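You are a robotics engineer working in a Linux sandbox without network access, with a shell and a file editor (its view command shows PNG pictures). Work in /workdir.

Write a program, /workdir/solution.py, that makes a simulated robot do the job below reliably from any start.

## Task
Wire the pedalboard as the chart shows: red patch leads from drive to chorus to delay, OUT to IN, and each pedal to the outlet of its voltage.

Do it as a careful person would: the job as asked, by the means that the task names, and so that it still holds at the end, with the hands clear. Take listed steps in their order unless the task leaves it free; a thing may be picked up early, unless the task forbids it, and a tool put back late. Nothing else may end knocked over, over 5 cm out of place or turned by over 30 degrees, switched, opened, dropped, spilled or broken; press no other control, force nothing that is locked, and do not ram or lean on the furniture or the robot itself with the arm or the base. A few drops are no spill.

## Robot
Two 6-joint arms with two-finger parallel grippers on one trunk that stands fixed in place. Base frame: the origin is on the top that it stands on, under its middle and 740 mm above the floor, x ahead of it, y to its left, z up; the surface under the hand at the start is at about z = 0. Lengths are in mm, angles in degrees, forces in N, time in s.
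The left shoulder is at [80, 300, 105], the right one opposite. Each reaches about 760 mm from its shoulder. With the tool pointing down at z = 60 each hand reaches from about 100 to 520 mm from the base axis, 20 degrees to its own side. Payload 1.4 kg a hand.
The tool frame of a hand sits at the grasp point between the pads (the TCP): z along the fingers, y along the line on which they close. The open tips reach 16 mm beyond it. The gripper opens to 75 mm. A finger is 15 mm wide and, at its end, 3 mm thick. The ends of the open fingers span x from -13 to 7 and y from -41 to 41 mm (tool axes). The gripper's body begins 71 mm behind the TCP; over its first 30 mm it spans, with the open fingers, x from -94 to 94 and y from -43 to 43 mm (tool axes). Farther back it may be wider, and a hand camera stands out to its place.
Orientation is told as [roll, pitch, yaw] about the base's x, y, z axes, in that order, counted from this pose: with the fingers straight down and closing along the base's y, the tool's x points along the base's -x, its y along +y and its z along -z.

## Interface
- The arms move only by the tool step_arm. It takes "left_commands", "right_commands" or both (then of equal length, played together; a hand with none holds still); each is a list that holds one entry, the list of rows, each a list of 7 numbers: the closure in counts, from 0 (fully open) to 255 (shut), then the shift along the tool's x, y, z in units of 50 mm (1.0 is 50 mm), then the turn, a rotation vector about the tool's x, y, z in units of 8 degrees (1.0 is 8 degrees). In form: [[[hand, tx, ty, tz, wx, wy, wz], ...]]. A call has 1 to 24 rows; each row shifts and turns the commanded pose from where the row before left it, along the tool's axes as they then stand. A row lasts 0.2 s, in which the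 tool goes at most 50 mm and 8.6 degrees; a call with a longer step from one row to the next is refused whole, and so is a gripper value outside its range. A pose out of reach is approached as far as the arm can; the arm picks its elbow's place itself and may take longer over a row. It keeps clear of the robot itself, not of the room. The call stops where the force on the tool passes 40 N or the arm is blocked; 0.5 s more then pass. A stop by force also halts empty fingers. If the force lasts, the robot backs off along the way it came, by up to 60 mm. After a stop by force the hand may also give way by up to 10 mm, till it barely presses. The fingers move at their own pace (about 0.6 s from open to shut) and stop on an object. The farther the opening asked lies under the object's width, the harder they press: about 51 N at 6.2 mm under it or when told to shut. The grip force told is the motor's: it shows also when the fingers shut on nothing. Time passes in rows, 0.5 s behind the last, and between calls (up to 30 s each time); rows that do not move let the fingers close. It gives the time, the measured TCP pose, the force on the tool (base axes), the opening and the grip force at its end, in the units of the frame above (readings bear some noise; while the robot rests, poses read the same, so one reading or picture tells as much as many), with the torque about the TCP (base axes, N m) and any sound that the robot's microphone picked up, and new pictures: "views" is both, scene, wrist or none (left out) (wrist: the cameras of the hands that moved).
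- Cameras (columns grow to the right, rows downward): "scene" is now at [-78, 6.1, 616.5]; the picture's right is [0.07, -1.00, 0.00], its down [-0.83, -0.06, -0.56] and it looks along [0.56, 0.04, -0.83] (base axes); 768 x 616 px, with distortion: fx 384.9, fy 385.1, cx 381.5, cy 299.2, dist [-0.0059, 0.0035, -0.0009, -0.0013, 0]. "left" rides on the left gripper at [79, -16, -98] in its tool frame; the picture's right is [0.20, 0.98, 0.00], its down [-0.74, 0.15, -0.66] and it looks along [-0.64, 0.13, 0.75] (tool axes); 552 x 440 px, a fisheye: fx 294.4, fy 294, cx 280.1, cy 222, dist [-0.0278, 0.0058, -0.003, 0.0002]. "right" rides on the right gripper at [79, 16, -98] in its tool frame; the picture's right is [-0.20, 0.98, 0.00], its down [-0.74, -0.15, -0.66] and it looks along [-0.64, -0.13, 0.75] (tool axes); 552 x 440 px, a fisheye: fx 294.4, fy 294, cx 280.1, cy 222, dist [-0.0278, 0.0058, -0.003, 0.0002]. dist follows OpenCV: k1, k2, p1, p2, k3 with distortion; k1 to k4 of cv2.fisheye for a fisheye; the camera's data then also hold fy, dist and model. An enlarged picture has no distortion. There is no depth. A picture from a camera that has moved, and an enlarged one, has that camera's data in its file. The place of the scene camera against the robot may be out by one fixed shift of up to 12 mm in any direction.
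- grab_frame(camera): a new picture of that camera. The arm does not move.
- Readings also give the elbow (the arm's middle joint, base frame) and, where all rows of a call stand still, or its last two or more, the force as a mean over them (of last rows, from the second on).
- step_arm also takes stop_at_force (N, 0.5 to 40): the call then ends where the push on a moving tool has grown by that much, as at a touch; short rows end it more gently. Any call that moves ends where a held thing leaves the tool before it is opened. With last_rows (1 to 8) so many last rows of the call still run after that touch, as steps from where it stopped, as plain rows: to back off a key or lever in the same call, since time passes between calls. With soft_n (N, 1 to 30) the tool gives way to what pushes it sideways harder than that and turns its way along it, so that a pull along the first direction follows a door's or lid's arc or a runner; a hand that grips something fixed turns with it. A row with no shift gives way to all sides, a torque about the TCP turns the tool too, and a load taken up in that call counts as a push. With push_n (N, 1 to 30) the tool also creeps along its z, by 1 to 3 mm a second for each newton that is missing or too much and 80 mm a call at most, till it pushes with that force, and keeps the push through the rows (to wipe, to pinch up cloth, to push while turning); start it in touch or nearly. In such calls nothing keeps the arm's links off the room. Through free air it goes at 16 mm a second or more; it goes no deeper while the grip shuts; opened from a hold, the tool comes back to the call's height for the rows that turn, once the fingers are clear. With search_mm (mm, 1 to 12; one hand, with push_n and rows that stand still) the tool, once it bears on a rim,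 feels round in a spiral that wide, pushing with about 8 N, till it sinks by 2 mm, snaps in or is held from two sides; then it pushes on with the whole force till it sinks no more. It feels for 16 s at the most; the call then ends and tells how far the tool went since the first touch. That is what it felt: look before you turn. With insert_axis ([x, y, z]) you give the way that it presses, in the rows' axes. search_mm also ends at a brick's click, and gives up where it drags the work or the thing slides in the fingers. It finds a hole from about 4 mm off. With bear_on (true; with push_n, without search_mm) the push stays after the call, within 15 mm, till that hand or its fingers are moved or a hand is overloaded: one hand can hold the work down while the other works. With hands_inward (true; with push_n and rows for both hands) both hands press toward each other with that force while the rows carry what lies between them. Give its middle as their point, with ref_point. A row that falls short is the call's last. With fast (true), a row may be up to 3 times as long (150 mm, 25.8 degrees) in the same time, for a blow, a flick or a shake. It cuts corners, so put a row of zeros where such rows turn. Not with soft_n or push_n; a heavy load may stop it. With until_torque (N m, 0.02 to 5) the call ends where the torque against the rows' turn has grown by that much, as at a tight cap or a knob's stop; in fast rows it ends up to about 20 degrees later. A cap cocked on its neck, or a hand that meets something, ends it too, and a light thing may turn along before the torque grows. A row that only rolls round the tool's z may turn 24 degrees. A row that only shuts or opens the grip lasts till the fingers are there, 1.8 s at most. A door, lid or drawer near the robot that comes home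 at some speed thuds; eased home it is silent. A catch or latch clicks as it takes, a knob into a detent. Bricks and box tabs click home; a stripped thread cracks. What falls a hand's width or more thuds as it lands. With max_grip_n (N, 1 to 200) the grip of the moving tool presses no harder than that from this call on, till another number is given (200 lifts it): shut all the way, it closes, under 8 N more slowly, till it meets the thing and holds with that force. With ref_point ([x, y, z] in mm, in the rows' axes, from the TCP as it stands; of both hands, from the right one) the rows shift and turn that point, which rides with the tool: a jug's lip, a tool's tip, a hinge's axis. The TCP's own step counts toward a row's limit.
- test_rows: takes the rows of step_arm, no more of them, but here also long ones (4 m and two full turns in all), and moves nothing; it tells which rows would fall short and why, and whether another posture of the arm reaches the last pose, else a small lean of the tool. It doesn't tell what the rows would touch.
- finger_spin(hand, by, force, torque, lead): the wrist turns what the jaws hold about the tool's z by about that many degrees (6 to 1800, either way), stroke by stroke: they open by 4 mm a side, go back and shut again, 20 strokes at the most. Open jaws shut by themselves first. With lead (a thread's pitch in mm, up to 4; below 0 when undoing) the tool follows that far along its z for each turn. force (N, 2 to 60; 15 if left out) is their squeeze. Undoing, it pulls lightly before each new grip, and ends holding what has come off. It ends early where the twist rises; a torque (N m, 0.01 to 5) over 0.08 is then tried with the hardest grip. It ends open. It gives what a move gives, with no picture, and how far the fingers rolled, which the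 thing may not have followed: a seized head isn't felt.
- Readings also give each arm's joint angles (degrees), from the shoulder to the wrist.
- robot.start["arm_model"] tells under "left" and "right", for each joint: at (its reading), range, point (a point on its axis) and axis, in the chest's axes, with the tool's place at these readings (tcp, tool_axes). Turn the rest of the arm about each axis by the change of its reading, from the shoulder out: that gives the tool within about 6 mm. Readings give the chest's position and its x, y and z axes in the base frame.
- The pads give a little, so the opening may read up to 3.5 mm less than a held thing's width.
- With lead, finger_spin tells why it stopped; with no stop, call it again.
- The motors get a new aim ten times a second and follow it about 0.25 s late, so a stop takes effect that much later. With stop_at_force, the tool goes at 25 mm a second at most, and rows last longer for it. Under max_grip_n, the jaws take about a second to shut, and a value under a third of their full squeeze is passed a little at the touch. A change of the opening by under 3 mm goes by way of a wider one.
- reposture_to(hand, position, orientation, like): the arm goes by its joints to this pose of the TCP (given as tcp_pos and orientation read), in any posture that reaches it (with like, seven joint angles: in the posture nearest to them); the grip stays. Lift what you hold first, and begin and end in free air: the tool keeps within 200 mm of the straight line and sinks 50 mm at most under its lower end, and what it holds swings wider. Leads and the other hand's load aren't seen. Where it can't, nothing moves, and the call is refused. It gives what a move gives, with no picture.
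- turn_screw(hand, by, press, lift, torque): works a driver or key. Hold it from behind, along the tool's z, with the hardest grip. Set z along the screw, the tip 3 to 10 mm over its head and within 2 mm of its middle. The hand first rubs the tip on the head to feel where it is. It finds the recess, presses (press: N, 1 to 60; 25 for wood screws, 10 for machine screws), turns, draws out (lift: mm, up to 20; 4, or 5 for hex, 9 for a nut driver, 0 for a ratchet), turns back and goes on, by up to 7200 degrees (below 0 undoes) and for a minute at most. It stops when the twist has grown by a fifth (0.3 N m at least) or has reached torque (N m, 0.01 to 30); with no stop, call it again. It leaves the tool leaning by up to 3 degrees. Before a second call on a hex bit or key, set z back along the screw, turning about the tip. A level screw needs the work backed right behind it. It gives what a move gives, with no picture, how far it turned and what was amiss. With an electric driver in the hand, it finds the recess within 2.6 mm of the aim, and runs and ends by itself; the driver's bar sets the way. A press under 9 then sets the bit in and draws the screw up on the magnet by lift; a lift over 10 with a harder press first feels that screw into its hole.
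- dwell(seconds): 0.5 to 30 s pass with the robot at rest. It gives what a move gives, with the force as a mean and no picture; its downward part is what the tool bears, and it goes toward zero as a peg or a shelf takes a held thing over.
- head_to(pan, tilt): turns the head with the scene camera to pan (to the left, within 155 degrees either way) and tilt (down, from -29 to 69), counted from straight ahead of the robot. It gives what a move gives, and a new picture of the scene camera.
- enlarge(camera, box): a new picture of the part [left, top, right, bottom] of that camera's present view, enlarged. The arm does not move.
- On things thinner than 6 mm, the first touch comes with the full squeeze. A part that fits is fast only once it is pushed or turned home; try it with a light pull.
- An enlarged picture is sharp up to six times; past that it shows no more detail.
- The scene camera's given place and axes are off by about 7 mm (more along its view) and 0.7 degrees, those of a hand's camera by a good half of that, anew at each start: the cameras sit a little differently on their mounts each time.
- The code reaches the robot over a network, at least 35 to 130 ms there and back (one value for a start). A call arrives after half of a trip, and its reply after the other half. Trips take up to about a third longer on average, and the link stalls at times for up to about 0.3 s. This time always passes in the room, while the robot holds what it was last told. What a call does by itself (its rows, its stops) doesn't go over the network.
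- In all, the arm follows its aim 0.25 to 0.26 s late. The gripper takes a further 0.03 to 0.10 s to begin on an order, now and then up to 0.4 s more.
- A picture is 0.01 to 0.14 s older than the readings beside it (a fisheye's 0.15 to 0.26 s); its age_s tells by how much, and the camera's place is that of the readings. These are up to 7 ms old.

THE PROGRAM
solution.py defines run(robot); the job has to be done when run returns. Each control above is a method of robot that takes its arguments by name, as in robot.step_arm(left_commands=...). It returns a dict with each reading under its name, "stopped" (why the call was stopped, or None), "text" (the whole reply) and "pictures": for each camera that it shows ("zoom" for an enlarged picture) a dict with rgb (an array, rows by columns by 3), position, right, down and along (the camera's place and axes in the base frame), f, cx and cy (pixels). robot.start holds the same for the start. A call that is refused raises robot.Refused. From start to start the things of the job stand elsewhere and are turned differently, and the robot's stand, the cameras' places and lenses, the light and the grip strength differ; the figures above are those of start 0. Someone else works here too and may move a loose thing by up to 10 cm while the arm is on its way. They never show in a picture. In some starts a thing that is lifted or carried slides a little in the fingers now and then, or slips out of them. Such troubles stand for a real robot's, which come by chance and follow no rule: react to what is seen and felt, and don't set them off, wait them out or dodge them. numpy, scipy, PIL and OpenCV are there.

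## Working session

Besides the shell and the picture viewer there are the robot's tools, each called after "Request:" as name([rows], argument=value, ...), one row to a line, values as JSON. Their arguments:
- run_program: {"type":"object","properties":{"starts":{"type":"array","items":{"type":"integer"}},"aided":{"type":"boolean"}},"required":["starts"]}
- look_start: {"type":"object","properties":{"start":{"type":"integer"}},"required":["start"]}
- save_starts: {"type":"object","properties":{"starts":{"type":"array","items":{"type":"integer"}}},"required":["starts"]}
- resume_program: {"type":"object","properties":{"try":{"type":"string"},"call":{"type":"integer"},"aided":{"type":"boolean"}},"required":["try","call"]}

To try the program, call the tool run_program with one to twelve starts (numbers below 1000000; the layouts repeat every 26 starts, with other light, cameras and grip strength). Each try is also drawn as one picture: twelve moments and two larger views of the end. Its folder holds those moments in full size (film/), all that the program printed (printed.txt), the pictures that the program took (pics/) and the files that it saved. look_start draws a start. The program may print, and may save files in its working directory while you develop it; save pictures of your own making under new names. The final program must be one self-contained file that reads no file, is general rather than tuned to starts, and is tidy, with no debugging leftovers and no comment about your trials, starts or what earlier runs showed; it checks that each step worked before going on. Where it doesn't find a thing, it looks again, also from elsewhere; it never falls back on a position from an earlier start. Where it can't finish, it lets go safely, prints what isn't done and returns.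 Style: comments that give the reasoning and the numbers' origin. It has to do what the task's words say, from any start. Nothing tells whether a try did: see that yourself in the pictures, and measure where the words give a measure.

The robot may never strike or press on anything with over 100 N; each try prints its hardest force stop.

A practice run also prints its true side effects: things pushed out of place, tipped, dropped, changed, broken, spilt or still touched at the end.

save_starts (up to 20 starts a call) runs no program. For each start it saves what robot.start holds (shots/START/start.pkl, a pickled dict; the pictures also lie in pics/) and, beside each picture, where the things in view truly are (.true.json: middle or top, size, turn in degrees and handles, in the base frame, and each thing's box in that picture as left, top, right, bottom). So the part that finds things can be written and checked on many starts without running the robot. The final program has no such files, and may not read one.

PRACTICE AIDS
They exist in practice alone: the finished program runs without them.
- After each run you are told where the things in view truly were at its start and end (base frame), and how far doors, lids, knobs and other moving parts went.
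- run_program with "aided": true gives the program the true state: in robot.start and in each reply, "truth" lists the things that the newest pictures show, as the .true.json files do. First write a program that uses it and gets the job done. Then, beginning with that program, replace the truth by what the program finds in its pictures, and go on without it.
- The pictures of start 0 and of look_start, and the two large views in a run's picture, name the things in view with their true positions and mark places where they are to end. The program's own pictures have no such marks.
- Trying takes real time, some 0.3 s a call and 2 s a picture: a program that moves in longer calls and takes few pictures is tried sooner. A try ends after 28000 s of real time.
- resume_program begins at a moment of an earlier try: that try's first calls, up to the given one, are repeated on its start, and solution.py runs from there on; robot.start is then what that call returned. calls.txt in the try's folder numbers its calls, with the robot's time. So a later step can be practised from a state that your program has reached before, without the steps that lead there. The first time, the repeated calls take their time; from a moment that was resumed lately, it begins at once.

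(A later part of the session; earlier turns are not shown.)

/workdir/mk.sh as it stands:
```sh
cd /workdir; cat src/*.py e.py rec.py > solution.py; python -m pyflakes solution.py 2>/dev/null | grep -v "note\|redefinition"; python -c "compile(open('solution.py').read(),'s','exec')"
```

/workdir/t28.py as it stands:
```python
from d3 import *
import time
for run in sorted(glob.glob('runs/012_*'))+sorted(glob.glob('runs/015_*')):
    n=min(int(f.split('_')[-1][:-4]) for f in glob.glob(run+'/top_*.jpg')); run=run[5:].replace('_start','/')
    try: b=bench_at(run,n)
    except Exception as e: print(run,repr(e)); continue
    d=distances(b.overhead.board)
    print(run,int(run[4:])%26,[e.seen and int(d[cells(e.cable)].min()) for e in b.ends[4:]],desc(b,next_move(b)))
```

```bash
cd /workdir && cat src/80_plan.py src/90_job.py
```

```text
# ---------------------------------------------------------------------------------------------
# Weighing moves. Costs are in rough units of risk: 0 is a clean move, 4 is as bad as a move more.
# ---------------------------------------------------------------------------------------------
NEVER = 1000.0
TABLE_X, TABLE_Y = TABLE[..., 0], TABLE[..., 1]


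def leeway(arm, tool):
    """Degrees left to the arm's nearest joint limit, at a pose and on rising from it."""
    return np.minimum(arm.slack(tool), arm.slack(tool.shifted(LIFT * Z)))


def strain(arm, tool):
    """What a pose costs an arm: nothing well within its joints' ranges, NEVER at their ends."""
    slack = leeway(arm, tool)
    return np.where(slack < 4, NEVER, 2 * ramp(slack, 15, 0))


def socket_strain(arm, kind, socket, held):
    tool = Pose(p=SOCKETS[socket]) @ held.inv()
    return max(strain(arm, tool.shifted([x, 0, CARRY - SOCKET_Z - LIFT])) for x in (kind.home + 4, -28))


def paint(image, points, width, value):
    cv2.polylines(image, [np.stack(cells(points)[::-1], -1)], False, value, int(width))


def distances(taken):
    """From each cell to the nearest taken one; below zero within them."""
    inside, outside = (cv2.distanceTransform(m.astype(np.uint8), cv2.DIST_L2, 3) for m in (taken, ~taken))
    return outside - inside


class Move:
    """Something an arm could do with a loose end: "plug" it in, "carry" it to a spot, or "tow" it.
    tools: where the hand takes hold, and where it lets go."""

    def __init__(self, cost, what, end, arm, tools, **details):
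        self.what, self.end, self.arm, self.tools = what, end, arm, tools
        self.cost = float(cost) + 1.5 * end.tried.count(what)      # don't go on with what doesn't help
        self.__dict__.update(details)


class Ground:
    """The table as it matters to one loose end: what else lies there, and what can be done with it.

    socket: where it is to go next, if anywhere. reserved: a map of where it must not lie."""

    def __init__(self, bench, end, socket=None, reserved=False):
        self.bench, self.end, self.kind, self.socket = bench, end, end.kind, socket
        self.grip = grip_on(end.kind, end.kind.grips[0], 20)
        self.takers = [arm for arm in bench.arms if socket and any(
            socket_strain(arm, end.kind, socket, grip_on(end.kind, end.kind.grips[0], pitch)) < NEVER
            for pitch in (20, 30))] or bench.arms
        maps = bench.overhead.maps
        self.things = (np.maximum(maps["solid"], maps["red"]) > 0.5).astype(np.uint8)
        for other in bench.ends:
            if other.socket:                      # the map shows raised cables out of their place
                paint(self.things, SOCKETS[other.socket] - [0 * X, 1.5 * other.kind.length * X], 5, 1)
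            elif other.seen:
                paint(self.things, other.seen.at(np.array([4, other.kind.back - 4])), 2 * other.kind.radius, 1)
        self.all = distances(self.things > 0)
        self.others = self.without((end, 130))
        # Besides, a plug is hard to take within 45 mm of the board or where it can't be seen.
        self.barred = (maps["hidden"] > 0) | reserved | ((TABLE_X > -30) & (np.abs(TABLE_Y) < 268))
        self.barred |= (TABLE_X < bench.left.base.p[0] + 90) | (TABLE_Y < -520)

    def without(self, *parts):
        """The map of things without some plugs, each with a length of its cable, and their shadows."""
        things = self.things.copy()
        for end, length in parts:
            if end.seen and not end.socket:
                paint(things, end.seen.at(np.array([2, end.kind.length - 4])), 2 * end.kind.radius + 6, 0)
                paint(things, end.cable[:int(length / LINK)], 2 * end.kind.cable_radius + 5, 0)
        return cv2.morphologyEx(things, cv2.MORPH_OPEN, disc(3)) > 0

    def awkward(self, free, plugs):
        """How hard a stack of lying plugs would be to take for the socket, given a map of free distances."""
        room = free[cells(plugs.at(np.linspace(0, self.kind.length, 5)[:, None]))].min(0)
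        tool = plugs.pose @ self.grip.inv()
        slack = np.max([leeway(arm, tool) for arm in self.takers], 0)
        return (np.maximum(0, 28 - room) / 4 + (9 if self.socket else 3) * ramp(slack, 30, 0) ** 2
                + 6 * ramp(self.bench.elbow_room(tool), 15, 0))

    def crowding(self, s, reverse):
        """What it costs that other things lie where the fingers come down, or across the plug."""
        plug, r = self.end.seen, self.kind.radius
        along, aside = np.meshgrid(s + (1 if reverse else -1) * np.arange(-3, 15.0), np.arange(r + 4, r + 11))
        under = max(self.others[cells(plug.at(along) + side * aside[..., None] * way_of(plug.yaw + 90))].mean()
                    for side in (-1, 1))
        along, aside = np.meshgrid(np.arange(4, self.kind.length), [-r - 5, r + 5])
        across = self.others[cells(plug.at(along) + aside[..., None] * way_of(plug.yaw + 90))].any(1).all()
        return 16 * under + 3 * across

    def missed(self, point):
        """What it costs to take hold where that has failed before."""
        return 4 * sum(np.linalg.norm(point - miss) < 15 for miss in self.bench.misses)

    def grips(self):
        """The ways to take the plug: cost, arm, its pose in tool axes, and whether it can go into
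        a socket when held so."""
        kind, plug = self.kind, self.end.seen
        for reverse, pitch in itertools.product((False, True), (20, 30, 8)):
            options = []
            for s in kind.grips:
                s -= 14 * reverse                 # the pads reach about that far ahead of their corners
                held = grip_on(kind, s, pitch, reverse)
                room = self.bench.room(plug.pose @ held.inv(), opening_for(kind.radius))
                options.append((self.crowding(s, reverse) + self.missed(plug.at(s)) + 0.2 * len(options)
                                + max(0, 5 - room) / 2 + NEVER * (room < 0.5), held))
            cost, held = min(options, key=lambda option: option[0])
            for arm in self.bench.arms:
                total = cost + abs(pitch - 20) / 12 + strain(arm, plug.pose @ held.inv()) + 20 * max(0, 0.75 - plug.score)
                if total < NEVER:
                    yield total, arm, held, pitch >= 20 and not reverse

    def reach_of_cable(self, points, length):
        """The cost of drawing a point of the lead to these places, with that much cable to its mate."""
        mate = self.end.mate
        if not mate.socket:
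            return 0.0
        span = np.linalg.norm(points - SOCKETS[mate.socket][:2] - (self.kind.home - self.kind.length) * X[:2], axis=-1)
        return 50 * np.maximum(0, (span + 20) / length - 0.8)

    def carries(self, cost, arm, held):
        """The best spots to lay the plug with this grip."""
        kind, plug = self.kind, self.end.seen
        spots = np.array(list(itertools.product(range(-70, -300, -15), range(-440, 300, 15), range(-100, 101, 20))), float)
        middles, yaws = spots[:, :2], spots[:, 2]
        laid, swing = Lying(kind, middles, yaws), (plug.yaw - yaws + 180) % 360 - 180
        sprung = Lying(kind, middles, yaws + np.clip(0.4 * swing, -40, 40))       # let go, the cable turns it back
        free = distances(self.others | self.barred)
        total = (np.maximum(self.awkward(free, laid), self.awkward(free, sprung))
                 + np.linalg.norm(middles - plug.middle, axis=1) / 150 + np.abs(swing) / 70
                 + self.reach_of_cable(laid.at(kind.length), kind.cable) + strain(arm, laid.pose @ held.inv()))
        for k in np.argsort(total)[:30]:
            spot = Lying(kind, middles[k], yaws[k])
            tools = [plug.pose @ held.inv(), spot.pose @ held.inv()]
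            if total[k] < NEVER and self.bench.room(tools[1], opening_for(kind.radius)) > 8:
                yield Move(cost + 3 + total[k], "carry", self.end, arm, tools, held=held, spot=spot)

    def tows(self, with_mate=False):
        """The best ways to tow the plug by its cable. Like a trailer, the piece from the pinch to
        the plug swings into line with the pull: tan(a / 2) shrinks by e for each of its lengths."""
        end, kind, line = self.end, self.kind, self.end.cable
        free = distances(self.without((end, kind.cable), *[(end.mate, 0)] * int(with_mate)) | self.barred)
        ways, lengths = (a.ravel() for a in np.meshgrid(np.arange(0, 360, 15.0), np.arange(30, 240, 25.0)))
        pulls, options = lengths[:, None] * way_of(ways), []

        def trail(plug, pinch, arc):
            rod = pinch - plug.middle
            askew = (heading(rod) - ways + 180) % 360 - 180
            swing = np.degrees(2 * np.arctan(np.tan(np.radians(askew / 2)) * np.exp(-lengths / np.linalg.norm(rod)))) - askew
            taut = (np.abs(askew) < 80) & (np.linalg.norm(rod) > 0.7 * (arc + kind.body / 2 + 10))
            middles = np.where(taut[:, None], pinch + pulls - np.linalg.norm(rod) * way_of(heading(rod) + swing), plug.middle)
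            return taut, Lying(kind, middles, plug.yaw + swing * taut), swing

        for i in range(4, len(line) - 3, 2):
            pinch, yaw, rest = line[i], heading(line[i - 2] - line[i + 2]), kind.cable - i * LINK
            if self.all[cells(pinch)] > 1 or self.bench.overhead.maps["hidden"][cells(pinch)]:
                continue
            fingers = pinch + np.array([-10, 10])[:, None] * way_of(yaw + 90)
            taut, plugs, swing = trail(end.seen, pinch, i * LINK)
            cost = (self.awkward(free, plugs) + lengths / 150 + np.abs(swing) / 40 + i * LINK / 300 + NEVER * ~taut
                    + self.reach_of_cable(pinch + pulls, rest) + self.missed(pinch)
                    + 1.5 * max(0, 7 - self.all[cells(fingers)].min())            # a neighbour could be caught
                    + (max(0, 120 - rest) / 8 if end.mate.socket else 0))         # there it hangs in the air
            if with_mate:
                mates = trail(end.mate.seen, pinch, rest)[1]
                cost += self.awkward(free, mates) + np.maximum(0, 30 - np.linalg.norm(mates.middle - plugs.middle, axis=1)) / 2
            for arm, way in itertools.product(self.bench.arms, (yaw, yaw + 180)):
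                first = strain(arm, fingers_at([*pinch, 0], way, 5))
                if first < NEVER:
                    total = cost + first + strain(arm, fingers_at(np.c_[pinch + pulls, 0 * ways], way + swing, 5))
                    options += [(total[k], arm, pinch, way, pulls[k], swing[k], plugs.middle[k], plugs.yaw[k])
                                for k in np.argsort(total)[:10] if total[k] < NEVER]
        for cost, arm, pinch, yaw, pull, swing, *spot in sorted(options, key=lambda option: option[0])[:250]:
            tools = [fingers_at([*(pinch + t * pull), 0], yaw + t * swing, 5) for t in np.linspace(0, 1, 5)]
            if all(self.bench.room(tool, opening_for(kind.cable_radius)) > 4 for tool in tools):
                yield Move(3.5 + cost, "tow", end, arm, tools, spot=Lying(kind, *spot))

    def all_carries(self):
        best = {}
        for cost, arm, held, _ in sorted(self.grips(), key=lambda grip: grip[0]):
            best.setdefault((arm, held.R[0, 0] > 0), (cost, arm, held))
        return [move for grip in best.values() for move in itertools.islice(self.carries(*grip), 3)]

    def moves(self):
        """All that is worth weighing for this end."""
        moves = []
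        for cost, arm, held, forward in self.grips() if self.socket else []:
            cost += socket_strain(arm, self.kind, self.socket, held) if forward else NEVER
            if cost < NEVER:
                moves.append(Move(cost, "plug", self.end, arm, [self.end.seen.pose @ held.inv()], held=held, socket=self.socket))
        moves = [move for move in moves if move.arm.clears(move.tools)]
        if not any(move.cost < 3.5 for move in moves):
            moves += self.all_carries() + list(itertools.islice(self.tows(), 8))
        return moves


# ---------------------------------------------------------------------------------------------
# The job
# ---------------------------------------------------------------------------------------------
# The chart: patch leads from OUT to IN; the supply's outlets are 12 V, 18 V and 9 V from the left,
# and drive, chorus and delay take 9 V, 12 V and 18 V. The red leads come first, as the power
# leads will lie across them. Of these the longest run leads, so that no fixed cable takes up its
# slack. Each connection begins at its right socket, which leaves the other plug free on the left.
CHART = [(PATCH, ("delay", IN), ("chorus", OUT)), (PATCH, ("chorus", IN), ("drive", OUT)),
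         (BARREL, ("supply", 2), ("drive", POWER)), (BARREL, ("supply", 0), ("chorus", POWER)),
         (BARREL, ("supply", 1), ("delay", POWER))]
PATCH_ZONE = (TABLE_Y > -40) & (TABLE_X < 0)      # where the red leads are handled, and end as loops


def in_the_way(end):
    return end.seen is not None and end.kind is BARREL and PATCH_ZONE[cells(end.seen.middle + 8 * Y[:2])]


def caught(bench, end):
    """Does the end's cable run over or under the board?"""
    return end.seen is not None and distances(bench.overhead.board)[cells(end.cable)].min() < 7


def best_of(moves):
    """The cheapest move that keeps the arm clear of the robot itself."""
    return next((move for move in sorted(moves, key=lambda move: move.cost) if move.arm.clears(move.tools)), None)


def make_room(bench, loose):
    """A move that gets a power plug out of where a red loop is going to cover it, or its cable
    off the supply's outlets. None if there is no need."""
    for end in sorted((end for end in loose if end.kind is BARREL and end.seen), key=lambda end: end.seen.middle[1]):
        if len(end.tried + end.mate.tried) < 4:
            moves = []
            if caught(bench, end) and end.seen.middle[0] > 0:
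                moves = [move for e in (end, end.mate) if e.seen and e.seen.middle[0] > 0
                         for move in Ground(bench, e, None, PATCH_ZONE).all_carries()]
            elif in_the_way(end):
                ground = Ground(bench, end, None, PATCH_ZONE)
                moves = list(itertools.islice(ground.tows(in_the_way(end.mate)), 8))
                if not any(move.cost < 14 for move in moves):
                    moves += ground.all_carries()
            move = best_of(moves)
            if move:
                return move
    return None


def wraps(end, socket, loose):
    """How many loose leads this one might get wound round: those that cross its cable, and
    that its plug has to pass over on the way to the socket."""
    way = np.linspace(end.seen.middle, SOCKETS[socket][:2] - 40 * X[:2], 40)
    return sum(apart(other.cable, end.cable).min() < 5 and apart(other.cable, way).min() < 15 for other in loose
               if other not in (end, end.mate) and other.seen and other.kind is end.kind) / 2


def against(bench, end, socket, other_socket):
    """What speaks against beginning a connection with this end."""
    plug, mate = end.seen, end.mate.seen or end.seen
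    if end.kind is PATCH:                         # the right plug of the lead that lies farther right
        left = (mate.middle - plug.middle) @ way_of(plug.yaw + 90) < 0
        return 8 * left + (plug.middle + mate.middle) @ [0.02, 0.05] + 4 * (end.mate.seen is None)
    loose = [other for other in bench.ends if not other.socket]
    return (np.linalg.norm(mate.middle - SOCKETS[other_socket][:2]) / 150 + 3 * wraps(end, socket, loose)
            + np.linalg.norm(plug.middle - SOCKETS[socket][:2]) / 300 + 4 * (end.mate.seen is None))


def next_move(bench):
    """The best move towards the chart's first open connection; None if there is none to be seen."""
    filled, loose = bench.filled, [end for end in bench.ends if not end.socket]
    links = [link for link in CHART if not all(socket in filled for socket in link[1:])]
    for kind, *sockets in links:
        for begun, socket in (sockets, sockets[::-1]):
            if begun in filled:
                end = filled[begun].mate
                return best_of(Ground(bench, end, socket).moves()) if end.seen else None
    # A lead that is caught on the board may have little slack to give, so it gets the shortest run.
    ends = [end for end in loose if end.kind is BARREL and caught(bench, end) and end.seen.middle[0] < 0]
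    if ends and not filled:
        kind, *sockets = CHART[-1]
    else:
        kind, *sockets = links[0]
        move = make_room(bench, loose) if kind is PATCH else None
        if move:
            return move
        ends = [end for end in loose if end.kind is kind and end.seen]
    moves = []
    for doubt, end in sorted(((against(bench, end, *sockets), end) for end in ends), key=lambda choice: choice[0]):
        if not any(move.cost < doubt for move in moves):
            for move in Ground(bench, end, sockets[0]).moves():
                move.cost += doubt
                moves.append(move)
    return best_of(moves)


def perform(bench, move):
    end, arm, plug = move.end, move.arm, move.end.seen
    end.tried.append(move.what)
    print("STEP", move.what, bench.ends.index(end), end.seen.middle, round(end.seen.yaw), arm.side, "cost", round(move.cost, 1),
          move.socket if move.what == "plug" else (move.spot.middle.round().tolist(), round(move.spot.yaw)),
          (move.tools[0](CORNER)[:2].round().tolist(), move.tools[-1](CORNER)[:2].round().tolist()) if move.what == "tow" else
          ("pitch", round(np.degrees(np.arcsin(move.held.R[2, 0]))), "rev" * bool(move.held.R[0, 0] > 0)))
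    # A plug from beside the board goes round the corner rather than drag its cable over the boxes.
    via, height = [plug_pose([-50, plug.middle[1], CARRY], plug.yaw)] if plug.middle[0] > -20 else [], CARRY
    if move.what == "plug" and end.kind is PATCH and not end.mate.socket:
        # The stiff red lead moves as a U. Drawn in low from the left, its other plug lags on that side.
        height = SOCKET_Z + 10
        via = [plug_pose([min(plug.middle[0] + 30, -90), SOCKETS[move.socket][1] + 100, 30], 0)]
    bench.misses.append(move.tools[0](CORNER)[:2])
    if move.what == "tow":
        tow(arm, end, move.tools[0], move.tools[-1])
        end.places.append(move.spot)
        bench.misses.pop()
        return
    pick(arm, end, move.held, 25 if height < CARRY else CARRY - end.kind.radius)
    try:
        if move.what == "carry":
            lay(arm, end, move.held, move.spot, via)
        else:
            plugging = Plugging(bench, arm, end, move.socket, move.held)
            plugging.approach(via, height)
            plugging.enter()
            plugging.press()
    except Setback:
        if arm.opening == 0 and arm.gap > 3 and not end.socket:   # lay it where it is easy to take again
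            end.seen = plug
            spot = next((carry.spot for carry in Ground(bench, end, move.__dict__.get("socket")).carries(0, arm, move.held)), plug)
            back = (arm.pose @ move.held).shifted(-20 * X)
            lay(arm, end, move.held, spot, [back, raised(back, CARRY)])
        raise
    bench.misses.pop()


def hands_off(bench):
    """After a setback: lower what a hand still holds, let go and rise."""
    for arm in bench.arms:
        if not arm.parked:
            tip = arm.pose(CORNER)
            try:
                if arm.opening == 0 and arm.gap > 0.3 and tip[2] > 20 and tip[0] < -45:
                    arm.move(arm.pose.shifted((5 - tip[2]) * Z), speed=20, free=False)
                let_go(arm)
            except Setback as setback:
                print("SETBACK2", setback)


def reseat(bench):
    """Check all plugged ends, and push home the first that isn't. Returns whether all were home."""
    for end, depth in bench.depths().items():
        if depth is None:
            end.socket = None
            return False
        if depth < end.kind.home - (3.0 if end.home else 1.5):
            held = grip_on(end.kind, end.kind.grips[0], 20)
            arm = min(bench.arms, key=lambda arm: socket_strain(arm, end.kind, end.socket, held))
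            print("STEP reseat", end.socket, depth)
            plugging = Plugging(bench, arm, end, end.socket, held)
            plugging.take_again(depth)
            plugging.press()
            return False
    return True


def run(robot):
    bench = Bench(robot)
    bench.look()
    for arm in bench.arms:
        bench.calibrate(arm)
        arm.park()
    for _ in range(STEPS):
        note("look", bench=bench)
        if len(bench.filled) >= ENOUGH and all(end.socket for end in bench.ends[:4]):
            break
        try:
            if all(end.socket for end in bench.ends) or not all(end.home for end in bench.filled.values()):
                if reseat(bench):
                    for end in bench.filled.values():
                        end.home = True
                    if len(bench.filled) == len(bench.ends):
                        print("DONE")
                        break
            else:
                move = next_move(bench)
                if move is None:
                    print("STUCK")
                    break
                perform(bench, move)
        except Setback as setback:
            print("SETBACK", setback)
            hands_off(bench)
        bench.look()
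    note("look", bench=bench)
```

```bash
cd /workdir && sed -n 118,162p src/50_table.py; sed -i "s/sorted(glob.glob('runs\/012_\*'))+//" t28.py; sh mk.sh; cat d3.py sm.py tops.py; python t28.py
```

```text
    def plugs(self, kind, least=0.5):
        """All that looks like a plug of this kind, the best first."""
        free = self.maps["hidden"] == 0
        if kind is BARREL:                        # its body is thicker than a cable
            seeds = (cv2.erode(self.maps["solid"], disc(7)) > 0.5) & free
        else:                                     # its boot is red, 22 mm behind the body's middle
            seeds = (cv2.erode(self.maps["red"], disc(3)) > 0.5) & free
        seeds = TABLE[::2, ::2, :2][seeds[::2, ::2]]
        if not len(seeds):
            return []
        yaws = np.tile(np.arange(-180, 180, 8.0), len(seeds))
        middles = np.repeat(seeds, 45, 0) + (kind is PATCH) * 22 * way_of(yaws)
        scores = np.concatenate([self.match(kind, middles[k:k + 20000], yaws[k:k + 20000])
                                 for k in range(0, len(yaws), 20000)])
        rng, found = np.random.default_rng(0), []
        while scores.max() > least - 0.25 and len(found) < 14:
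            best = np.r_[middles[scores.argmax()], yaws[scores.argmax()]]
            scores[np.linalg.norm(middles - best[:2], axis=1) < 9] = 0
            for spread in (1.0, 0.6, 0.4):
                tries = best + spread * rng.normal(0, [2, 2, 4], (300, 3))
                fit = self.match(kind, tries[:, :2], tries[:, 2])
                best = tries[np.argsort(-fit)[:12]].mean(0)
            lean = (self.shows_at(np.r_[best[:2], kind.radius]) - best)[:2]       # its axis is above a cable's top
            found.append(Lying(kind, best[:2] - lean, best[2], fit.max()))
        plugs = []
        for plug in sorted(found, key=lambda p: -p.score):    # of two that share a body or boot, keep the better
            own = plug.at(np.linspace(kind.pin + 6, kind.length, 9))
            if plug.score > least and all(np.sort(apart(own, p.at(np.arange(0, kind.length + 20, 2.0))))[2] > 5.5
                                          for p in plugs):
                plugs.append(plug)
        return plugs

    def traces(self, kind, start, ends):
        """Follow the cable from one plug's boot by a beam search. For each of the other plugs: the
        cost of the best smooth line of a cable's length that ends there, and that line. Last comes
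        the best line with no set end, as far as the cable shows."""
        cable = np.minimum(cv2.GaussianBlur(self.maps["red" if kind is PATCH else "black"], (0, 0), 1.0) / 0.85, 1)
        missing = np.where(self.maps["hidden"] > 0, 0.45 - 0.2 * cable, 1 - cable)
        bends = np.array([-24, -17, -11, -6, -2.5, 0, 2.5, 6, 11, 17, 24])
        offsets = np.repeat(np.arange(-2, 3.0), 5)[:, None] * way_of(start.yaw + 90)
        at, yaw = start.at(kind.length) + offsets, start.yaw + 180 + np.tile(np.arange(-10, 11.0, 5), 5)
        bend, cost, history = np.zeros(25), np.zeros(25), [(at, np.zeros(25, int))]

        def line_to(index, steps):
            line = []
from d2 import *
class Fake:
    def __init__(s,start): s.start=start
    def test_rows(s,**k): return {'text':''}
_logs={}
def bench_at(run,n):
    "the bench at the look that ended with call n"
    run=run.replace('/','_start')
    if run not in _logs: _logs.clear(); _logs[run]=loadlog(run),notes(run)
    log,nts=_logs[run]; st=log[0][2]; st=dict(st,pictures={c:dict(p,rgb=cv2.imread(p['file'])[:,:,::-1]) for c,p in st['pictures'].items()})
    b=Bench(Fake(st)); k=[k for w,i,k in nts if w=='look' and i==n][0]
    zs=[pic(log,j) for j in [i for i in range(n+1) if log[i][0]=='enlarge' and log[i][1]['camera']=='scene' and log[i][1]['box'][2]-log[i][1]['box'][0]>200][-3:]]
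    w=[i for i in range(n+1) if log[i][0]=='head_to' or log[i][0]=='grab_frame' and log[i][1]['camera']=='scene'][-1]
    vs=zs+[pic(log,w)]
    for v in vs: v.pose=Pose(*k['scene'])
    b.scene=vs[-1]; b.views=vs; b.overhead=Overhead(vs); b.truth=log[w][2].get('truth')
    for arm in b.arms: arm.base=Pose(*k['base'])
    for e,s in zip(b.ends,k['sockets']): e.socket=s
    if 'ends' in k:
        for e,(seen,cable,tried,home) in zip(b.ends,k['ends']):
            e.seen=seen and Lying(e.kind,*seen); e.places=[e.seen]*bool(seen); e.cable=cable; e.home=home; e.tried=[t if isinstance(t,str) else (t[0],getattr(b,t[1])) for t in tried]
        for arm,err in zip(b.arms,k['errors']): arm.errors=err
    else:
        for kind in (PATCH,BARREL):
            es=[e for e in b.ends if e.kind is kind]
            if not all(e.socket for e in es): identify(b.overhead,es,{e:b.projected(e) for e in es if e.socket})
    return b
def desc(b,m):
    if m is None: return None
    e=m.end
    return (m.what,b.ends.index(e),e.seen.middle.round().tolist(),round(e.seen.yaw),m.arm.side[0],round(float(m.cost),1),m.socket if m.what=='plug' else (m.spot.middle.round().tolist(),round(m.spot.yaw)),(m.tools[0](CORNER)[:2].round().tolist(),m.tools[-1](CORNER)[:2].round().tolist()) if m.what=='tow' else '')
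import sys,glob,re
for d in sorted(glob.glob(f'runs/{sys.argv[1]}*'),key=lambda d:int(d.split('start')[1])):
    out=[]
    for l in open(d+'/out.txt'):
        m=re.match(r'\[(\d+) \d+s\] (STEP|SETBACK|DONE|STUCK|Trace)(.*)',l)
        if not m: 
            if re.match(r'\w*Error',l): out.append(l.strip())
            continue
        n,w,r=m.groups(); r=r.split()
        if w=='STEP':
            if r[0]=='reseat': out.append(f'{n}:RESEAT'); continue
            c=r[r.index('cost')+1]; arm=r[r.index('cost')-1][0]
            out.append(f"{n}:{r[0][0].upper()}{r[1]}{arm}{'~' if 'rev' in l else ''}"+(f'({float(c):.0f})' if float(c)>7 else ''))
        elif w=='SETBACK': out.append('!'+' '.join(x for x in r if x not in('the','left','right'))[:34]+'!')
        else: out.append(w)
    s=int(d.split('start')[1]); print(f'{s}/L{s%26}',' '.join(out))
from dev import *
# tops.py RUN[:call,call..] ...   (call -1 = last)
ims=[]
for a in sys.argv[1:]:
    run,_,calls=a.partition(':')
    d=glob.glob(f'runs/{run.replace("/","_start")}*')[0]; fs=sorted(glob.glob(d+'/top_*.jpg'),key=lambda f:int(f.split('_')[-1][:-4]))
    if calls: fs=[fs[int(c)] if int(c)<0 else d+'/top_%03d.jpg'%int(c) for c in calls.split(',')]
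    for f in fs:
        im=cv2.imread(f)[:,:,::-1][150:610,150:940].copy(); cv2.putText(im,run.split('/')[-1]+':'+f.split('_')[-1][:-4],(5,20),0,.7,(255,255,255),2); ims.append(im)
k=1 if len(ims)<=4 else .6
save(tile([cv2.resize(im,None,fx=k,fy=k,interpolation=cv2.INTER_AREA) for im in ims],min(len(ims),2 if len(ims)<=4 else 3)))
015/52 0 [109, 109, 7, 7, 34, 34] ('plug', 2, [-78.0, 83.0], -90, 'l', 5.9, ('delay', 0), '')
015/53 1 [27, 27, 25, 25, 104, 104] ('tow', 5, [-42.0, -41.0], 84, 'r', 7.1, ([-61.0, -126.0], 69), ([-61.0, -271.0], [-135.0, -346.0]))
015/55 3 [9, 0, 6, 6, 113, 113] ('plug', 6, [-68.0, -7.0], 91, 'r', 0.9, ('supply', 1), '')
015/56 4 [63, 63, 0, 39, 36, 36] ('carry', 6, [-39.0, -3.0], 110, 'l', 6.4, ([-145.0, -5.0], 100), '')
015/57 5 [63, 63, 18, 18, 20, 20] ('tow', 9, [-31.0, -44.0], 76, 'r', 6.5, ([-69.0, -121.0], 63), ([-117.0, -293.0], [-208.0, -346.0]))
015/60 8 [65, 65, 55, 55, 22, 22] ('plug', 3, [-187.0, 31.0], -69, 'l', -2.6, ('delay', 0), '')
015/61 9 [68, 68, 32, 32, -9, -85] ('plug', 8, [-82.0, -49.0], 120, 'r', 2.9, ('supply', 1), '')
015/69 17 [45, 45, 29, 29, 16, 16] ('tow', 8, [-178.0, -35.0], 101, 'r', 12.8, ([-166.0, -89.0], 80), ([-79.0, -253.0], [-153.0, -328.0]))
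```

Request:
run_program(starts=[78,79,80,81,82,83,84,85,86,87], aided=true)

```text
start 78: the program ran to its end; ended at 297 s after 260 calls; force stops 0; side effects: none; picture: runs/017_start78/film.png
truly, at the start (base frame, mm): red patch lead middle [158.0, 316.0, 3.0]; patch plug middle [229.0, 239.0, 7.0], turned -14.0 degrees; patch plug middle [195.0, 218.0, 7.0], turned -22.0 degrees; red patch lead middle [331.0, 256.0, 3.0]; patch plug middle [349.0, 153.0, 7.0], turned -47.0 degrees; patch plug middle [309.0, 154.0, 7.0], turned -55.0 degrees; black power lead middle [218.0, -146.0, 2.0]; black power plug middle [221.0, 5.0, 6.0], turned -1.0 degrees; black power plug middle [261.0, -1.0, 6.0], turned 2.0 degrees; black power lead middle [339.0, -130.0, 2.0]; black power plug middle [314.0, 11.0, 6.0], turned 24.0 degrees; black power plug middle [352.0, 23.0, 6.0], turned 24.0 degrees; black power lead middle [467.0, -275.0, 2.0]; black power plug middle [597.0, -199.0, 6.0], turned -60.0 degrees; black power plug middle [612.0, -236.0, 6.0], turned -56.0 degrees; pedalboard middle [458.0, 83.0, 40.0], turned -90.0 degrees
truly, at the end (base frame, mm): red patch lead middle [64.0, 253.0, 3.0]; patch plug middle [163.0, 219.0, 7.0], turned -65.0 degrees; patch plug middle [150.0, 203.0, 7.0], turned 110.0 degrees; red patch lead middle [279.0, 91.0, 30.0]; patch plug middle [380.0, 121.0, 40.0], turned -91.0 degrees; patch plug middle [381.0, 63.0, 40.0], turned 98.0 degrees; black power lead middle [218.0, -146.0, 2.0]; black power plug middle [221.0, 5.0, 6.0], turned -1.0 degrees; black power plug middle [261.0, -1.0, 6.0], turned 2.0 degrees; black power lead middle [339.0, -130.0, 2.0]; black power plug middle [314.0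, 11.0, 6.0], turned 24.0 degrees; black power plug middle [352.0, 23.0, 6.0], turned 24.0 degrees; black power lead middle [467.0, -275.0, 2.0]; black power plug middle [597.0, -199.0, 6.0], turned -60.0 degrees; black power plug middle [612.0, -236.0, 6.0], turned -56.0 degrees; pedalboard middle [458.0, 83.0, 40.0], turned -90.0 degrees

start 79: the program ran to its end; ended at 202 s after 151 calls; force stops 0; side effects: none; picture: runs/017_start79/film.png
truly, at the start (base frame, mm): red patch lead middle [180.0, 204.0, 3.0]; patch plug middle [220.0, 107.0, 7.0], turned -34.0 degrees; patch plug middle [181.0, 100.0, 7.0], turned -42.0 degrees; red patch lead middle [346.0, 268.0, 3.0]; patch plug middle [348.0, 163.0, 7.0], turned -56.0 degrees; patch plug middle [308.0, 170.0, 7.0], turned -64.0 degrees; black power lead middle [250.0, -223.0, 4.0]; black power plug middle [226.0, -73.0, 6.0], turned 3.0 degrees; black power plug middle [266.0, -75.0, 5.0], turned 3.0 degrees; black power lead middle [321.0, -199.0, 2.0]; black power plug middle [313.0, -48.0, 6.0], turned 3.0 degrees; black power plug middle [352.0, -52.0, 6.0], turned 9.0 degrees; black power lead middle [271.0, -328.0, 3.0]; black power plug middle [420.0, -300.0, 6.0], turned -85.0 degrees; black power plug middle [422.0, -340.0, 6.0], turned -60.0 degrees; pedalboard middle [463.0, -12.0, 40.0], turned -89.0 degrees
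truly, at the end (base frame, mm): red patch lead middle [284.0, -6.0, 30.0]; patch plug middle [386.0, 25.0, 40.0], turned -89.0 degrees; patch plug middle [386.0, -33.0, 40.0], turned 88.0 degrees; red patch lead middle [283.0, 112.0, 30.0]; patch plug middle [384.0, 143.0, 40.0], turned -91.0 degrees; patch plug middle [385.0, 85.0, 40.0], turned -112.0 degrees; black power lead middle [245.0, -223.0, 4.0]; black power plug middle [227.0, -73.0, 6.0], turned -179.0 degrees; black power plug middle [267.0, -75.0, 6.0], turned -179.0 degrees; black power lead middle [275.0, -261.0, 3.0]; black power plug middle [305.0, -105.0, 6.0], turned -9.0 degrees; black power plug middle [336.0, -134.0, 6.0], turned -17.0 degrees; black power lead middle [267.0, -346.0, 4.0]; black power plug middle [400.0, -320.0, 6.0], turned 131.0 degrees; black power plug middle [421.0, -340.0, 6.0], turned 88.0 degrees; steel rule middle [170.0, 590.0, 201.0], turned 8.0 degrees

start 80: the program ran to its end; ended at 237 s after 186 calls; force stops 0; side effects: none; picture: runs/017_start80/film.png
truly, at the start (base frame, mm): red patch lead middle [184.0, 208.0, 3.0]; patch plug middle [263.0, 139.0, 7.0], turned -8.0 degrees; patch plug middle [231.0, 114.0, 7.0], turned -16.0 degrees; red patch lead middle [329.0, 259.0, 3.0]; patch plug middle [355.0, 157.0, 7.0], turned -43.0 degrees; patch plug middle [315.0, 155.0, 7.0], turned -51.0 degrees; black power lead middle [277.0, -196.0, 2.0]; black power plug middle [226.0, -54.0, 6.0], turned 20.0 degrees; black power plug middle [265.0, -46.0, 6.0], turned 23.0 degrees; black power lead middle [367.0, -169.0, 2.0]; black power plug middle [314.0, -39.0, 6.0], turned 39.0 degrees; black power plug middle [348.0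, -18.0, 6.0], turned 40.0 degrees; black power lead middle [267.0, -360.0, 2.0]; black power plug middle [417.0, -348.0, 6.0], turned -86.0 degrees; black power plug middle [415.0, -388.0, 6.0], turned -83.0 degrees; pedalboard middle [471.0, 3.0, 40.0], turned -90.0 degrees
truly, at the end (base frame, mm): red patch lead middle [292.0, 11.0, 29.0]; patch plug middle [394.0, 41.0, 40.0], turned -89.0 degrees; patch plug middle [394.0, -17.0, 40.0], turned 40.0 degrees; red patch lead middle [292.0, 129.0, 29.0]; patch plug middle [394.0, 159.0, 40.0], turned -90.0 degrees; patch plug middle [394.0, 101.0, 40.0], turned -86.0 degrees; black power lead middle [275.0, -196.0, 2.0]; black power plug middle [226.0, -54.0, 6.0], turned 30.0 degrees; black power plug middle [265.0, -46.0, 6.0], turned 45.0 degrees; black power lead middle [310.0, -182.0, 16.0]; black power plug middle [388.0, -175.0, 40.0], turned 36.0 degrees; black power plug middle [388.0, -47.0, 40.0], turned -86.0 degrees; black power lead middle [267.0, -360.0, 2.0]; black power plug middle [417.0, -348.0, 6.0], turned -86.0 degrees; black power plug middle [415.0, -388.0, 6.0], turned -83.0 degrees; steel rule middle [170.0, 590.0, 201.0], turned 8.0 degrees

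start 81: the program ran to its end; ended at 617 s after 505 calls; force stops 1, the hardest at 40 N; side effects: none; picture: runs/017_start81/film.png
truly, at the start (base frame, mm): red patch lead middle [266.0, 319.0, 3.0]; patch plug middle [275.0, 214.0, 7.0], turned -52.0 degrees; patch plug middle [235.0, 219.0, 7.0], turned -60.0 degrees; red patch lead middle [199.0, 187.0, 3.0]; patch plug middle [265.0, 105.0, 7.0], turned -18.0 degrees; patch plug middle [229.0, 87.0, 7.0], turned -26.0 degrees; black power lead middle [217.0, -224.0, 2.0]; black power plug middle [227.0, -74.0, 6.0], turned -4.0 degrees; black power plug middle [266.0, -82.0, 6.0], turned 0.0 degrees; black power lead middle [348.0, -148.0, 2.0]; black power plug middle [329.0, 2.0, 6.0], turned 7.0 degrees; black power plug middle [369.0, 1.0, 6.0], turned 10.0 degrees; black power lead middle [472.0, -224.0, 28.0]; black power plug middle [616.0, -242.0, 6.0], turned 53.0 degrees; black power plug middle [600.0, -279.0, 6.0], turned 65.0 degrees; pedalboard middle [465.0, 8.0, 40.0], turned -91.0 degrees
truly, at the end (base frame, mm): red patch lead middle [288.0, 136.0, 30.0]; patch plug middle [390.0, 165.0, 40.0], turned -92.0 degrees; patch plug middle [390.0, 107.0, 40.0], turned -96.0 degrees; red patch lead middle [287.0, 18.0, 29.0]; patch plug middle [389.0, 47.0, 40.0], turned -90.0 degrees; patch plug middle [388.0, -11.0, 40.0], turned 85.0 degrees; black power lead middle [215.0, -224.0, 2.0]; black power plug middle [226.0, -74.0, 6.0], turned -12.0 degrees; black power plug middle [266.0, -82.0, 6.0], turned 12.0 degrees; black power lead middle [243.0, -109.0, 17.0]; black power plug middle [378.0, -169.0, 40.0], turned 22.0 degrees; black power plug middle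 [382.0, -41.0, 40.0], turned -89.0 degrees; black power lead middle [473.0, -233.0, 27.0]; black power plug middle [613.0, -241.0, 6.0], turned 66.0 degrees; black power plug middle [608.0, -281.0, 6.0], turned 67.0 degrees; pedalboard middle [465.0, 8.0, 40.0], turned -91.0 degrees
solution.py:1488: RuntimeWarning: divide by zero encountered in divide
  return 50 * np.maximum(0, (span + 20) / length - 0.8)

start 82: the program ran to its end; ended at 360 s after 269 calls; force stops 0; side effects: none; picture: runs/017_start82/film.png
truly, at the start (base frame, mm): red patch lead middle [178.0, 209.0, 3.0]; patch plug middle [228.0, 117.0, 7.0], turned -28.0 degrees; patch plug middle [190.0, 105.0, 7.0], turned -36.0 degrees; red patch lead middle [340.0, 308.0, 3.0]; patch plug middle [365.0, 207.0, 7.0], turned -43.0 degrees; patch plug middle [326.0, 205.0, 7.0], turned -51.0 degrees; black power lead middle [321.0, -72.0, 2.0]; black power plug middle [310.0, 78.0, 6.0], turned 7.0 degrees; black power plug middle [350.0, 76.0, 6.0], turned 27.0 degrees; black power lead middle [399.0, -148.0, 2.0]; black power plug middle [327.0, -16.0, 6.0], turned -74.0 degrees; black power plug middle [364.0, -1.0, 6.0], turned 44.0 degrees; black power lead middle [315.0, -331.0, 2.0]; black power plug middle [465.0, -342.0, 6.0], turned -94.0 degrees; black power plug middle [457.0, -381.0, 6.0], turned -91.0 degrees; pedalboard middle [471.0, 3.0, 40.0], turned -90.0 degrees
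truly, at the end (base frame, mm): red patch lead middle [292.0, 12.0, 29.0]; patch plug middle [394.0, 41.0, 40.0], turned -90.0 degrees; patch plug middle [394.0, -17.0, 40.0], turned 84.0 degrees; red patch lead middle [292.0, 129.0, 31.0]; patch plug middle [394.0, 159.0, 40.0], turned -92.0 degrees; patch plug middle [394.0, 101.0, 40.0], turned -113.0 degrees; black power lead middle [325.0, -193.0, 14.0]; black power plug middle [388.0, -175.0, 40.0], turned -87.0 degrees; black power plug middle [388.0, -47.0, 40.0], turned 87.0 degrees; black power lead middle [371.0, -252.0, 5.0]; black power plug middle [236.0, -285.0, 6.0], turned -78.0 degrees; black power plug middle [250.0, -249.0, 6.0], turned -115.0 degrees; black power lead middle [314.0, -331.0, 2.0]; black power plug middle [465.0, -342.0, 6.0], turned -86.0 degrees; black power plug middle [457.0, -381.0, 6.0], turned -70.0 degrees; pedalboard middle [471.0, 3.0, 40.0], turned -90.0 degrees

start 83: the program ran to its end; ended at 168 s after 137 calls; force stops 0; side effects: none; picture: runs/017_start83/film.png
truly, at the start (base frame, mm): red patch lead middle [216.0, 229.0, 3.0]; patch plug middle [237.0, 127.0, 7.0], turned -45.0 degrees; patch plug middle [197.0, 127.0, 7.0], turned -53.0 degrees; red patch lead middle [354.0, 281.0, 3.0]; patch plug middle [358.0, 177.0, 7.0], turned -55.0 degrees; patch plug middle [318.0, 183.0, 7.0], turned -63.0 degrees; black power lead middle [299.0, -217.0, 7.0]; black power plug middle [218.0, -93.0, 6.0], turned 12.0 degrees; black power plug middle [255.0, -72.0, 5.0], turned 24.0 degrees; black power lead middle [322.0, -136.0, 4.0]; black power plug middle [330.0, 12.0, 5.0], turned -10.0 degrees; black power plug middle [370.0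, 8.0, 5.0], turned -9.0 degrees; black power lead middle [309.0, -204.0, 4.0]; black power plug middle [449.0, -262.0, 5.0], turned 54.0 degrees; black power plug middle [425.0, -296.0, 5.0], turned -117.0 degrees; pedalboard middle [471.0, 53.0, 40.0], turned -90.0 degrees
truly, at the end (base frame, mm): red patch lead middle [292.0, 61.0, 29.0]; patch plug middle [394.0, 91.0, 40.0], turned -89.0 degrees; patch plug middle [394.0, 33.0, 40.0], turned -29.0 degrees; red patch lead middle [292.0, 179.0, 29.0]; patch plug middle [394.0, 209.0, 40.0], turned -89.0 degrees; patch plug middle [394.0, 151.0, 40.0], turned 10.0 degrees; black power lead middle [260.0, -294.0, 6.0]; black power plug middle [212.0, -158.0, 6.0], turned -10.0 degrees; black power plug middle [266.0, -141.0, 6.0], turned -1.0 degrees; black power lead middle [289.0, -221.0, 4.0]; black power plug middle [313.0, -73.0, 6.0], turned 152.0 degrees; black power plug middle [352.0, -83.0, 6.0], turned -12.0 degrees; black power lead middle [273.0, -274.0, 4.0]; black power plug middle [433.0, -274.0, 6.0], turned 98.0 degrees; black power plug middle [385.0, -336.0, 6.0], turned -58.0 degrees; pedalboard middle [471.0, 53.0, 40.0], turned -90.0 degrees

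start 84: the program ran to its end; ended at 476 s after 425 calls; force stops 0; side effects: none; picture: runs/017_start84/film.png
truly, at the start (base frame, mm): red patch lead middle [242.0, 355.0, 3.0]; patch plug middle [214.0, 254.0, 7.0], turned -113.0 degrees; patch plug middle [179.0, 272.0, 7.0], turned -39.0 degrees; red patch lead middle [304.0, 413.0, 3.0]; patch plug middle [340.0, 316.0, 7.0], turned -158.0 degrees; patch plug middle [301.0, 308.0, 7.0], turned -3.0 degrees; black power lead middle [277.0, 70.0, 2.0]; black power plug middle [300.0, 216.0, 6.0], turned -7.0 degrees; black power plug middle [339.0, 208.0, 6.0], turned -6.0 degrees; black power lead middle [363.0, -100.0, 2.0]; black power plug middle [311.0, 42.0, 6.0], turned 20.0 degrees; black power plug middle [350.0, 50.0, 6.0], turned 23.0 degrees; black power lead middle [410.0, -319.0, 2.0]; black power plug middle [520.0, -216.0, 6.0], turned -47.0 degrees; black power plug middle [543.0, -249.0, 6.0], turned -44.0 degrees; pedalboard middle [463.0, 105.0, 40.0], turned -91.0 degrees
truly, at the end (base frame, mm): red patch lead middle [284.0, 117.0, 37.0]; patch plug middle [386.0, 86.0, 40.0], turned -92.0 degrees; patch plug middle [386.0, 144.0, 40.0], turned 87.0 degrees; red patch lead middle [126.0, 269.0, 3.0]; patch plug middle [229.0, 282.0, 7.0], turned -84.0 degrees; patch plug middle [228.0, 252.0, 7.0], turned 77.0 degrees; black power lead middle [144.0, -65.0, 3.0]; black power plug middle [141.0, 23.0, 6.0], turned -57.0 degrees; black power plug middle [337.0, 5.0, 6.0], turned 118.0 degrees; black power lead middle [244.0, -20.0, 16.0]; black power plug middle [378.0, -72.0, 40.0], turned -95.0 degrees; black power plug middle [379.0, 56.0, 40.0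], turned -90.0 degrees; black power lead middle [410.0, -319.0, 2.0]; black power plug middle [520.0, -216.0, 6.0], turned -47.0 degrees; black power plug middle [543.0, -249.0, 6.0], turned -44.0 degrees; pedalboard middle [463.0, 105.0, 40.0], turned -91.0 degrees

start 85: the program ran to its end; ended at 254 s after 191 calls; force stops 0; side effects: none; picture: runs/017_start85/film.png
truly, at the start (base frame, mm): red patch lead middle [214.0, 290.0, 3.0]; patch plug middle [233.0, 187.0, 7.0], turned -34.0 degrees; patch plug middle [193.0, 188.0, 7.0], turned -32.0 degrees; red patch lead middle [280.0, 283.0, 3.0]; patch plug middle [342.0, 199.0, 7.0], turned -101.0 degrees; patch plug middle [306.0, 182.0, 7.0], turned -17.0 degrees; black power lead middle [255.0, -43.0, 3.0]; black power plug middle [183.0, 90.0, 5.0], turned -161.0 degrees; black power plug middle [221.0, 103.0, 5.0], turned -160.0 degrees; black power lead middle [236.0, -97.0, 3.0]; black power plug middle [300.0, 39.0, 6.0], turned -85.0 degrees; black power plug middle [333.0, 17.0, 6.0], turned -24.0 degrees; black power lead middle [450.0, -171.0, 2.0]; black power plug middle [603.0, -163.0, 6.0], turned -106.0 degrees; black power plug middle [588.0, -199.0, 6.0], turned -106.0 degrees; pedalboard middle [471.0, 103.0, 40.0], turned -90.0 degrees
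truly, at the end (base frame, mm): red patch lead middle [292.0, 111.0, 29.0]; patch plug middle [394.0, 141.0, 40.0], turned -90.0 degrees; patch plug middle [394.0, 83.0, 40.0], turned -88.0 degrees; red patch lead middle [292.0, 229.0, 30.0]; patch plug middle [394.0, 259.0, 40.0], turned -91.0 degrees; patch plug middle [394.0, 201.0, 40.0], turned 88.0 degrees; black power lead middle [224.0, -131.0, 4.0]; black power plug middle [200.0, 27.0, 6.0], turned -176.0 degrees; black power plug middle [246.0, 9.0, 6.0], turned 165.0 degrees; black power lead middle [236.0, -97.0, 3.0]; black power plug middle [300.0, 38.0, 6.0], turned 145.0 degrees; black power plug middle [333.0, 17.0, 6.0], turned 6.0 degrees; black power lead middle [450.0, -171.0, 2.0]; black power plug middle [603.0, -163.0, 6.0], turned -106.0 degrees; black power plug middle [588.0, -199.0, 6.0], turned -106.0 degrees; pedalboard middle [471.0, 103.0, 40.0], turned -90.0 degrees

start 86: the program ran to its end; ended at 12 s after 18 calls; force stops 0; side effects: none; picture: runs/017_start86/film.png
truly, at the start (base frame, mm): red patch lead middle [144.0, 331.0, 3.0]; patch plug middle [204.0, 246.0, 7.0], turned -22.0 degrees; patch plug middle [167.0, 230.0, 7.0], turned -30.0 degrees; red patch lead middle [267.0, 366.0, 3.0]; patch plug middle [301.0, 267.0, 7.0], turned -38.0 degrees; patch plug middle [262.0, 262.0, 7.0], turned -45.0 degrees; black power lead middle [228.0, -26.0, 4.0]; black power plug middle [139.0, 96.0, 5.0], turned -150.0 degrees; black power plug middle [172.0, 112.0, 5.0], turned -157.0 degrees; black power lead middle [262.0, -87.0, 7.0]; black power plug middle [269.0, 63.0, 5.0], turned 166.0 degrees; black power plug middle [306.0, 56.0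, 5.0], turned 176.0 degrees; black power lead middle [321.0, -139.0, 4.0]; black power plug middle [473.0, -148.0, 5.0], turned -103.0 degrees; black power plug middle [462.0, -188.0, 5.0], turned -103.0 degrees; pedalboard middle [416.0, 204.0, 40.0], turned -91.0 degrees
truly, at the end (base frame, mm): red patch lead middle [144.0, 331.0, 3.0]; patch plug middle [204.0, 246.0, 7.0], turned -22.0 degrees; patch plug middle [167.0, 230.0, 7.0], turned -30.0 degrees; red patch lead middle [267.0, 366.0, 3.0]; patch plug middle [301.0, 267.0, 7.0], turned -38.0 degrees; patch plug middle [262.0, 262.0, 7.0], turned -45.0 degrees; black power lead middle [228.0, -26.0, 4.0]; black power plug middle [139.0, 96.0, 5.0], turned -150.0 degrees; black power plug middle [172.0, 112.0, 5.0], turned -157.0 degrees; black power lead middle [262.0, -87.0, 7.0]; black power plug middle [269.0, 63.0, 5.0], turned 166.0 degrees; black power plug middle [306.0, 56.0, 5.0], turned 176.0 degrees; black power lead middle [321.0, -139.0, 4.0]; black power plug middle [473.0, -148.0, 5.0], turned -103.0 degrees; black power plug middle [462.0, -188.0, 5.0], turned -103.0 degrees; pedalboard middle [416.0, 204.0, 40.0], turned -91.0 degrees

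start 87: the program ran to its end; ended at 12 s after 18 calls; force stops 0; side effects: none; picture: runs/017_start87/film.png
truly, at the start (base frame, mm): red patch lead middle [228.0, 280.0, 3.0]; patch plug middle [234.0, 176.0, 7.0], turned -54.0 degrees; patch plug middle [195.0, 181.0, 7.0], turned -61.0 degrees; red patch lead middle [284.0, 278.0, 3.0]; patch plug middle [312.0, 177.0, 7.0], turned -41.0 degrees; patch plug middle [272.0, 174.0, 7.0], turned -49.0 degrees; black power lead middle [230.0, -136.0, 3.0]; black power plug middle [176.0, 5.0, 5.0], turned -165.0 degrees; black power plug middle [215.0, 14.0, 5.0], turned -168.0 degrees; black power lead middle [338.0, -94.0, 31.0]; black power plug middle [264.0, 21.0, 5.0], turned 32.0 degrees; black power plug middle [298.0, 41.0, 6.0], turned 39.0 degrees; black power lead middle [186.0, -164.0, 3.0]; black power plug middle [324.0, -218.0, 6.0], turned -126.0 degrees; black power plug middle [307.0, -256.0, 6.0], turned -170.0 degrees; pedalboard middle [415.0, 71.0, 40.0], turned -90.0 degrees
truly, at the end (base frame, mm): red patch lead middle [228.0, 280.0, 3.0]; patch plug middle [234.0, 176.0, 7.0], turned -54.0 degrees; patch plug middle [195.0, 181.0, 7.0], turned -61.0 degrees; red patch lead middle [284.0, 278.0, 3.0]; patch plug middle [312.0, 177.0, 7.0], turned -41.0 degrees; patch plug middle [272.0, 174.0, 7.0], turned -49.0 degrees; black power lead middle [230.0, -136.0, 3.0]; black power plug middle [176.0, 5.0, 5.0], turned -165.0 degrees; black power plug middle [215.0, 14.0, 5.0], turned -168.0 degrees; black power lead middle [338.0, -94.0, 31.0]; black power plug middle [264.0, 21.0, 5.0], turned 32.0 degrees; black power plug middle [298.0, 41.0, 6.0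], turned 39.0 degrees; black power lead middle [186.0, -164.0, 3.0]; black power plug middle [324.0, -218.0, 6.0], turned -126.0 degrees; black power plug middle [307.0, -256.0, 6.0], turned -170.0 degrees; pedalboard middle [415.0, 71.0, 40.0], turned -90.0 degrees
```

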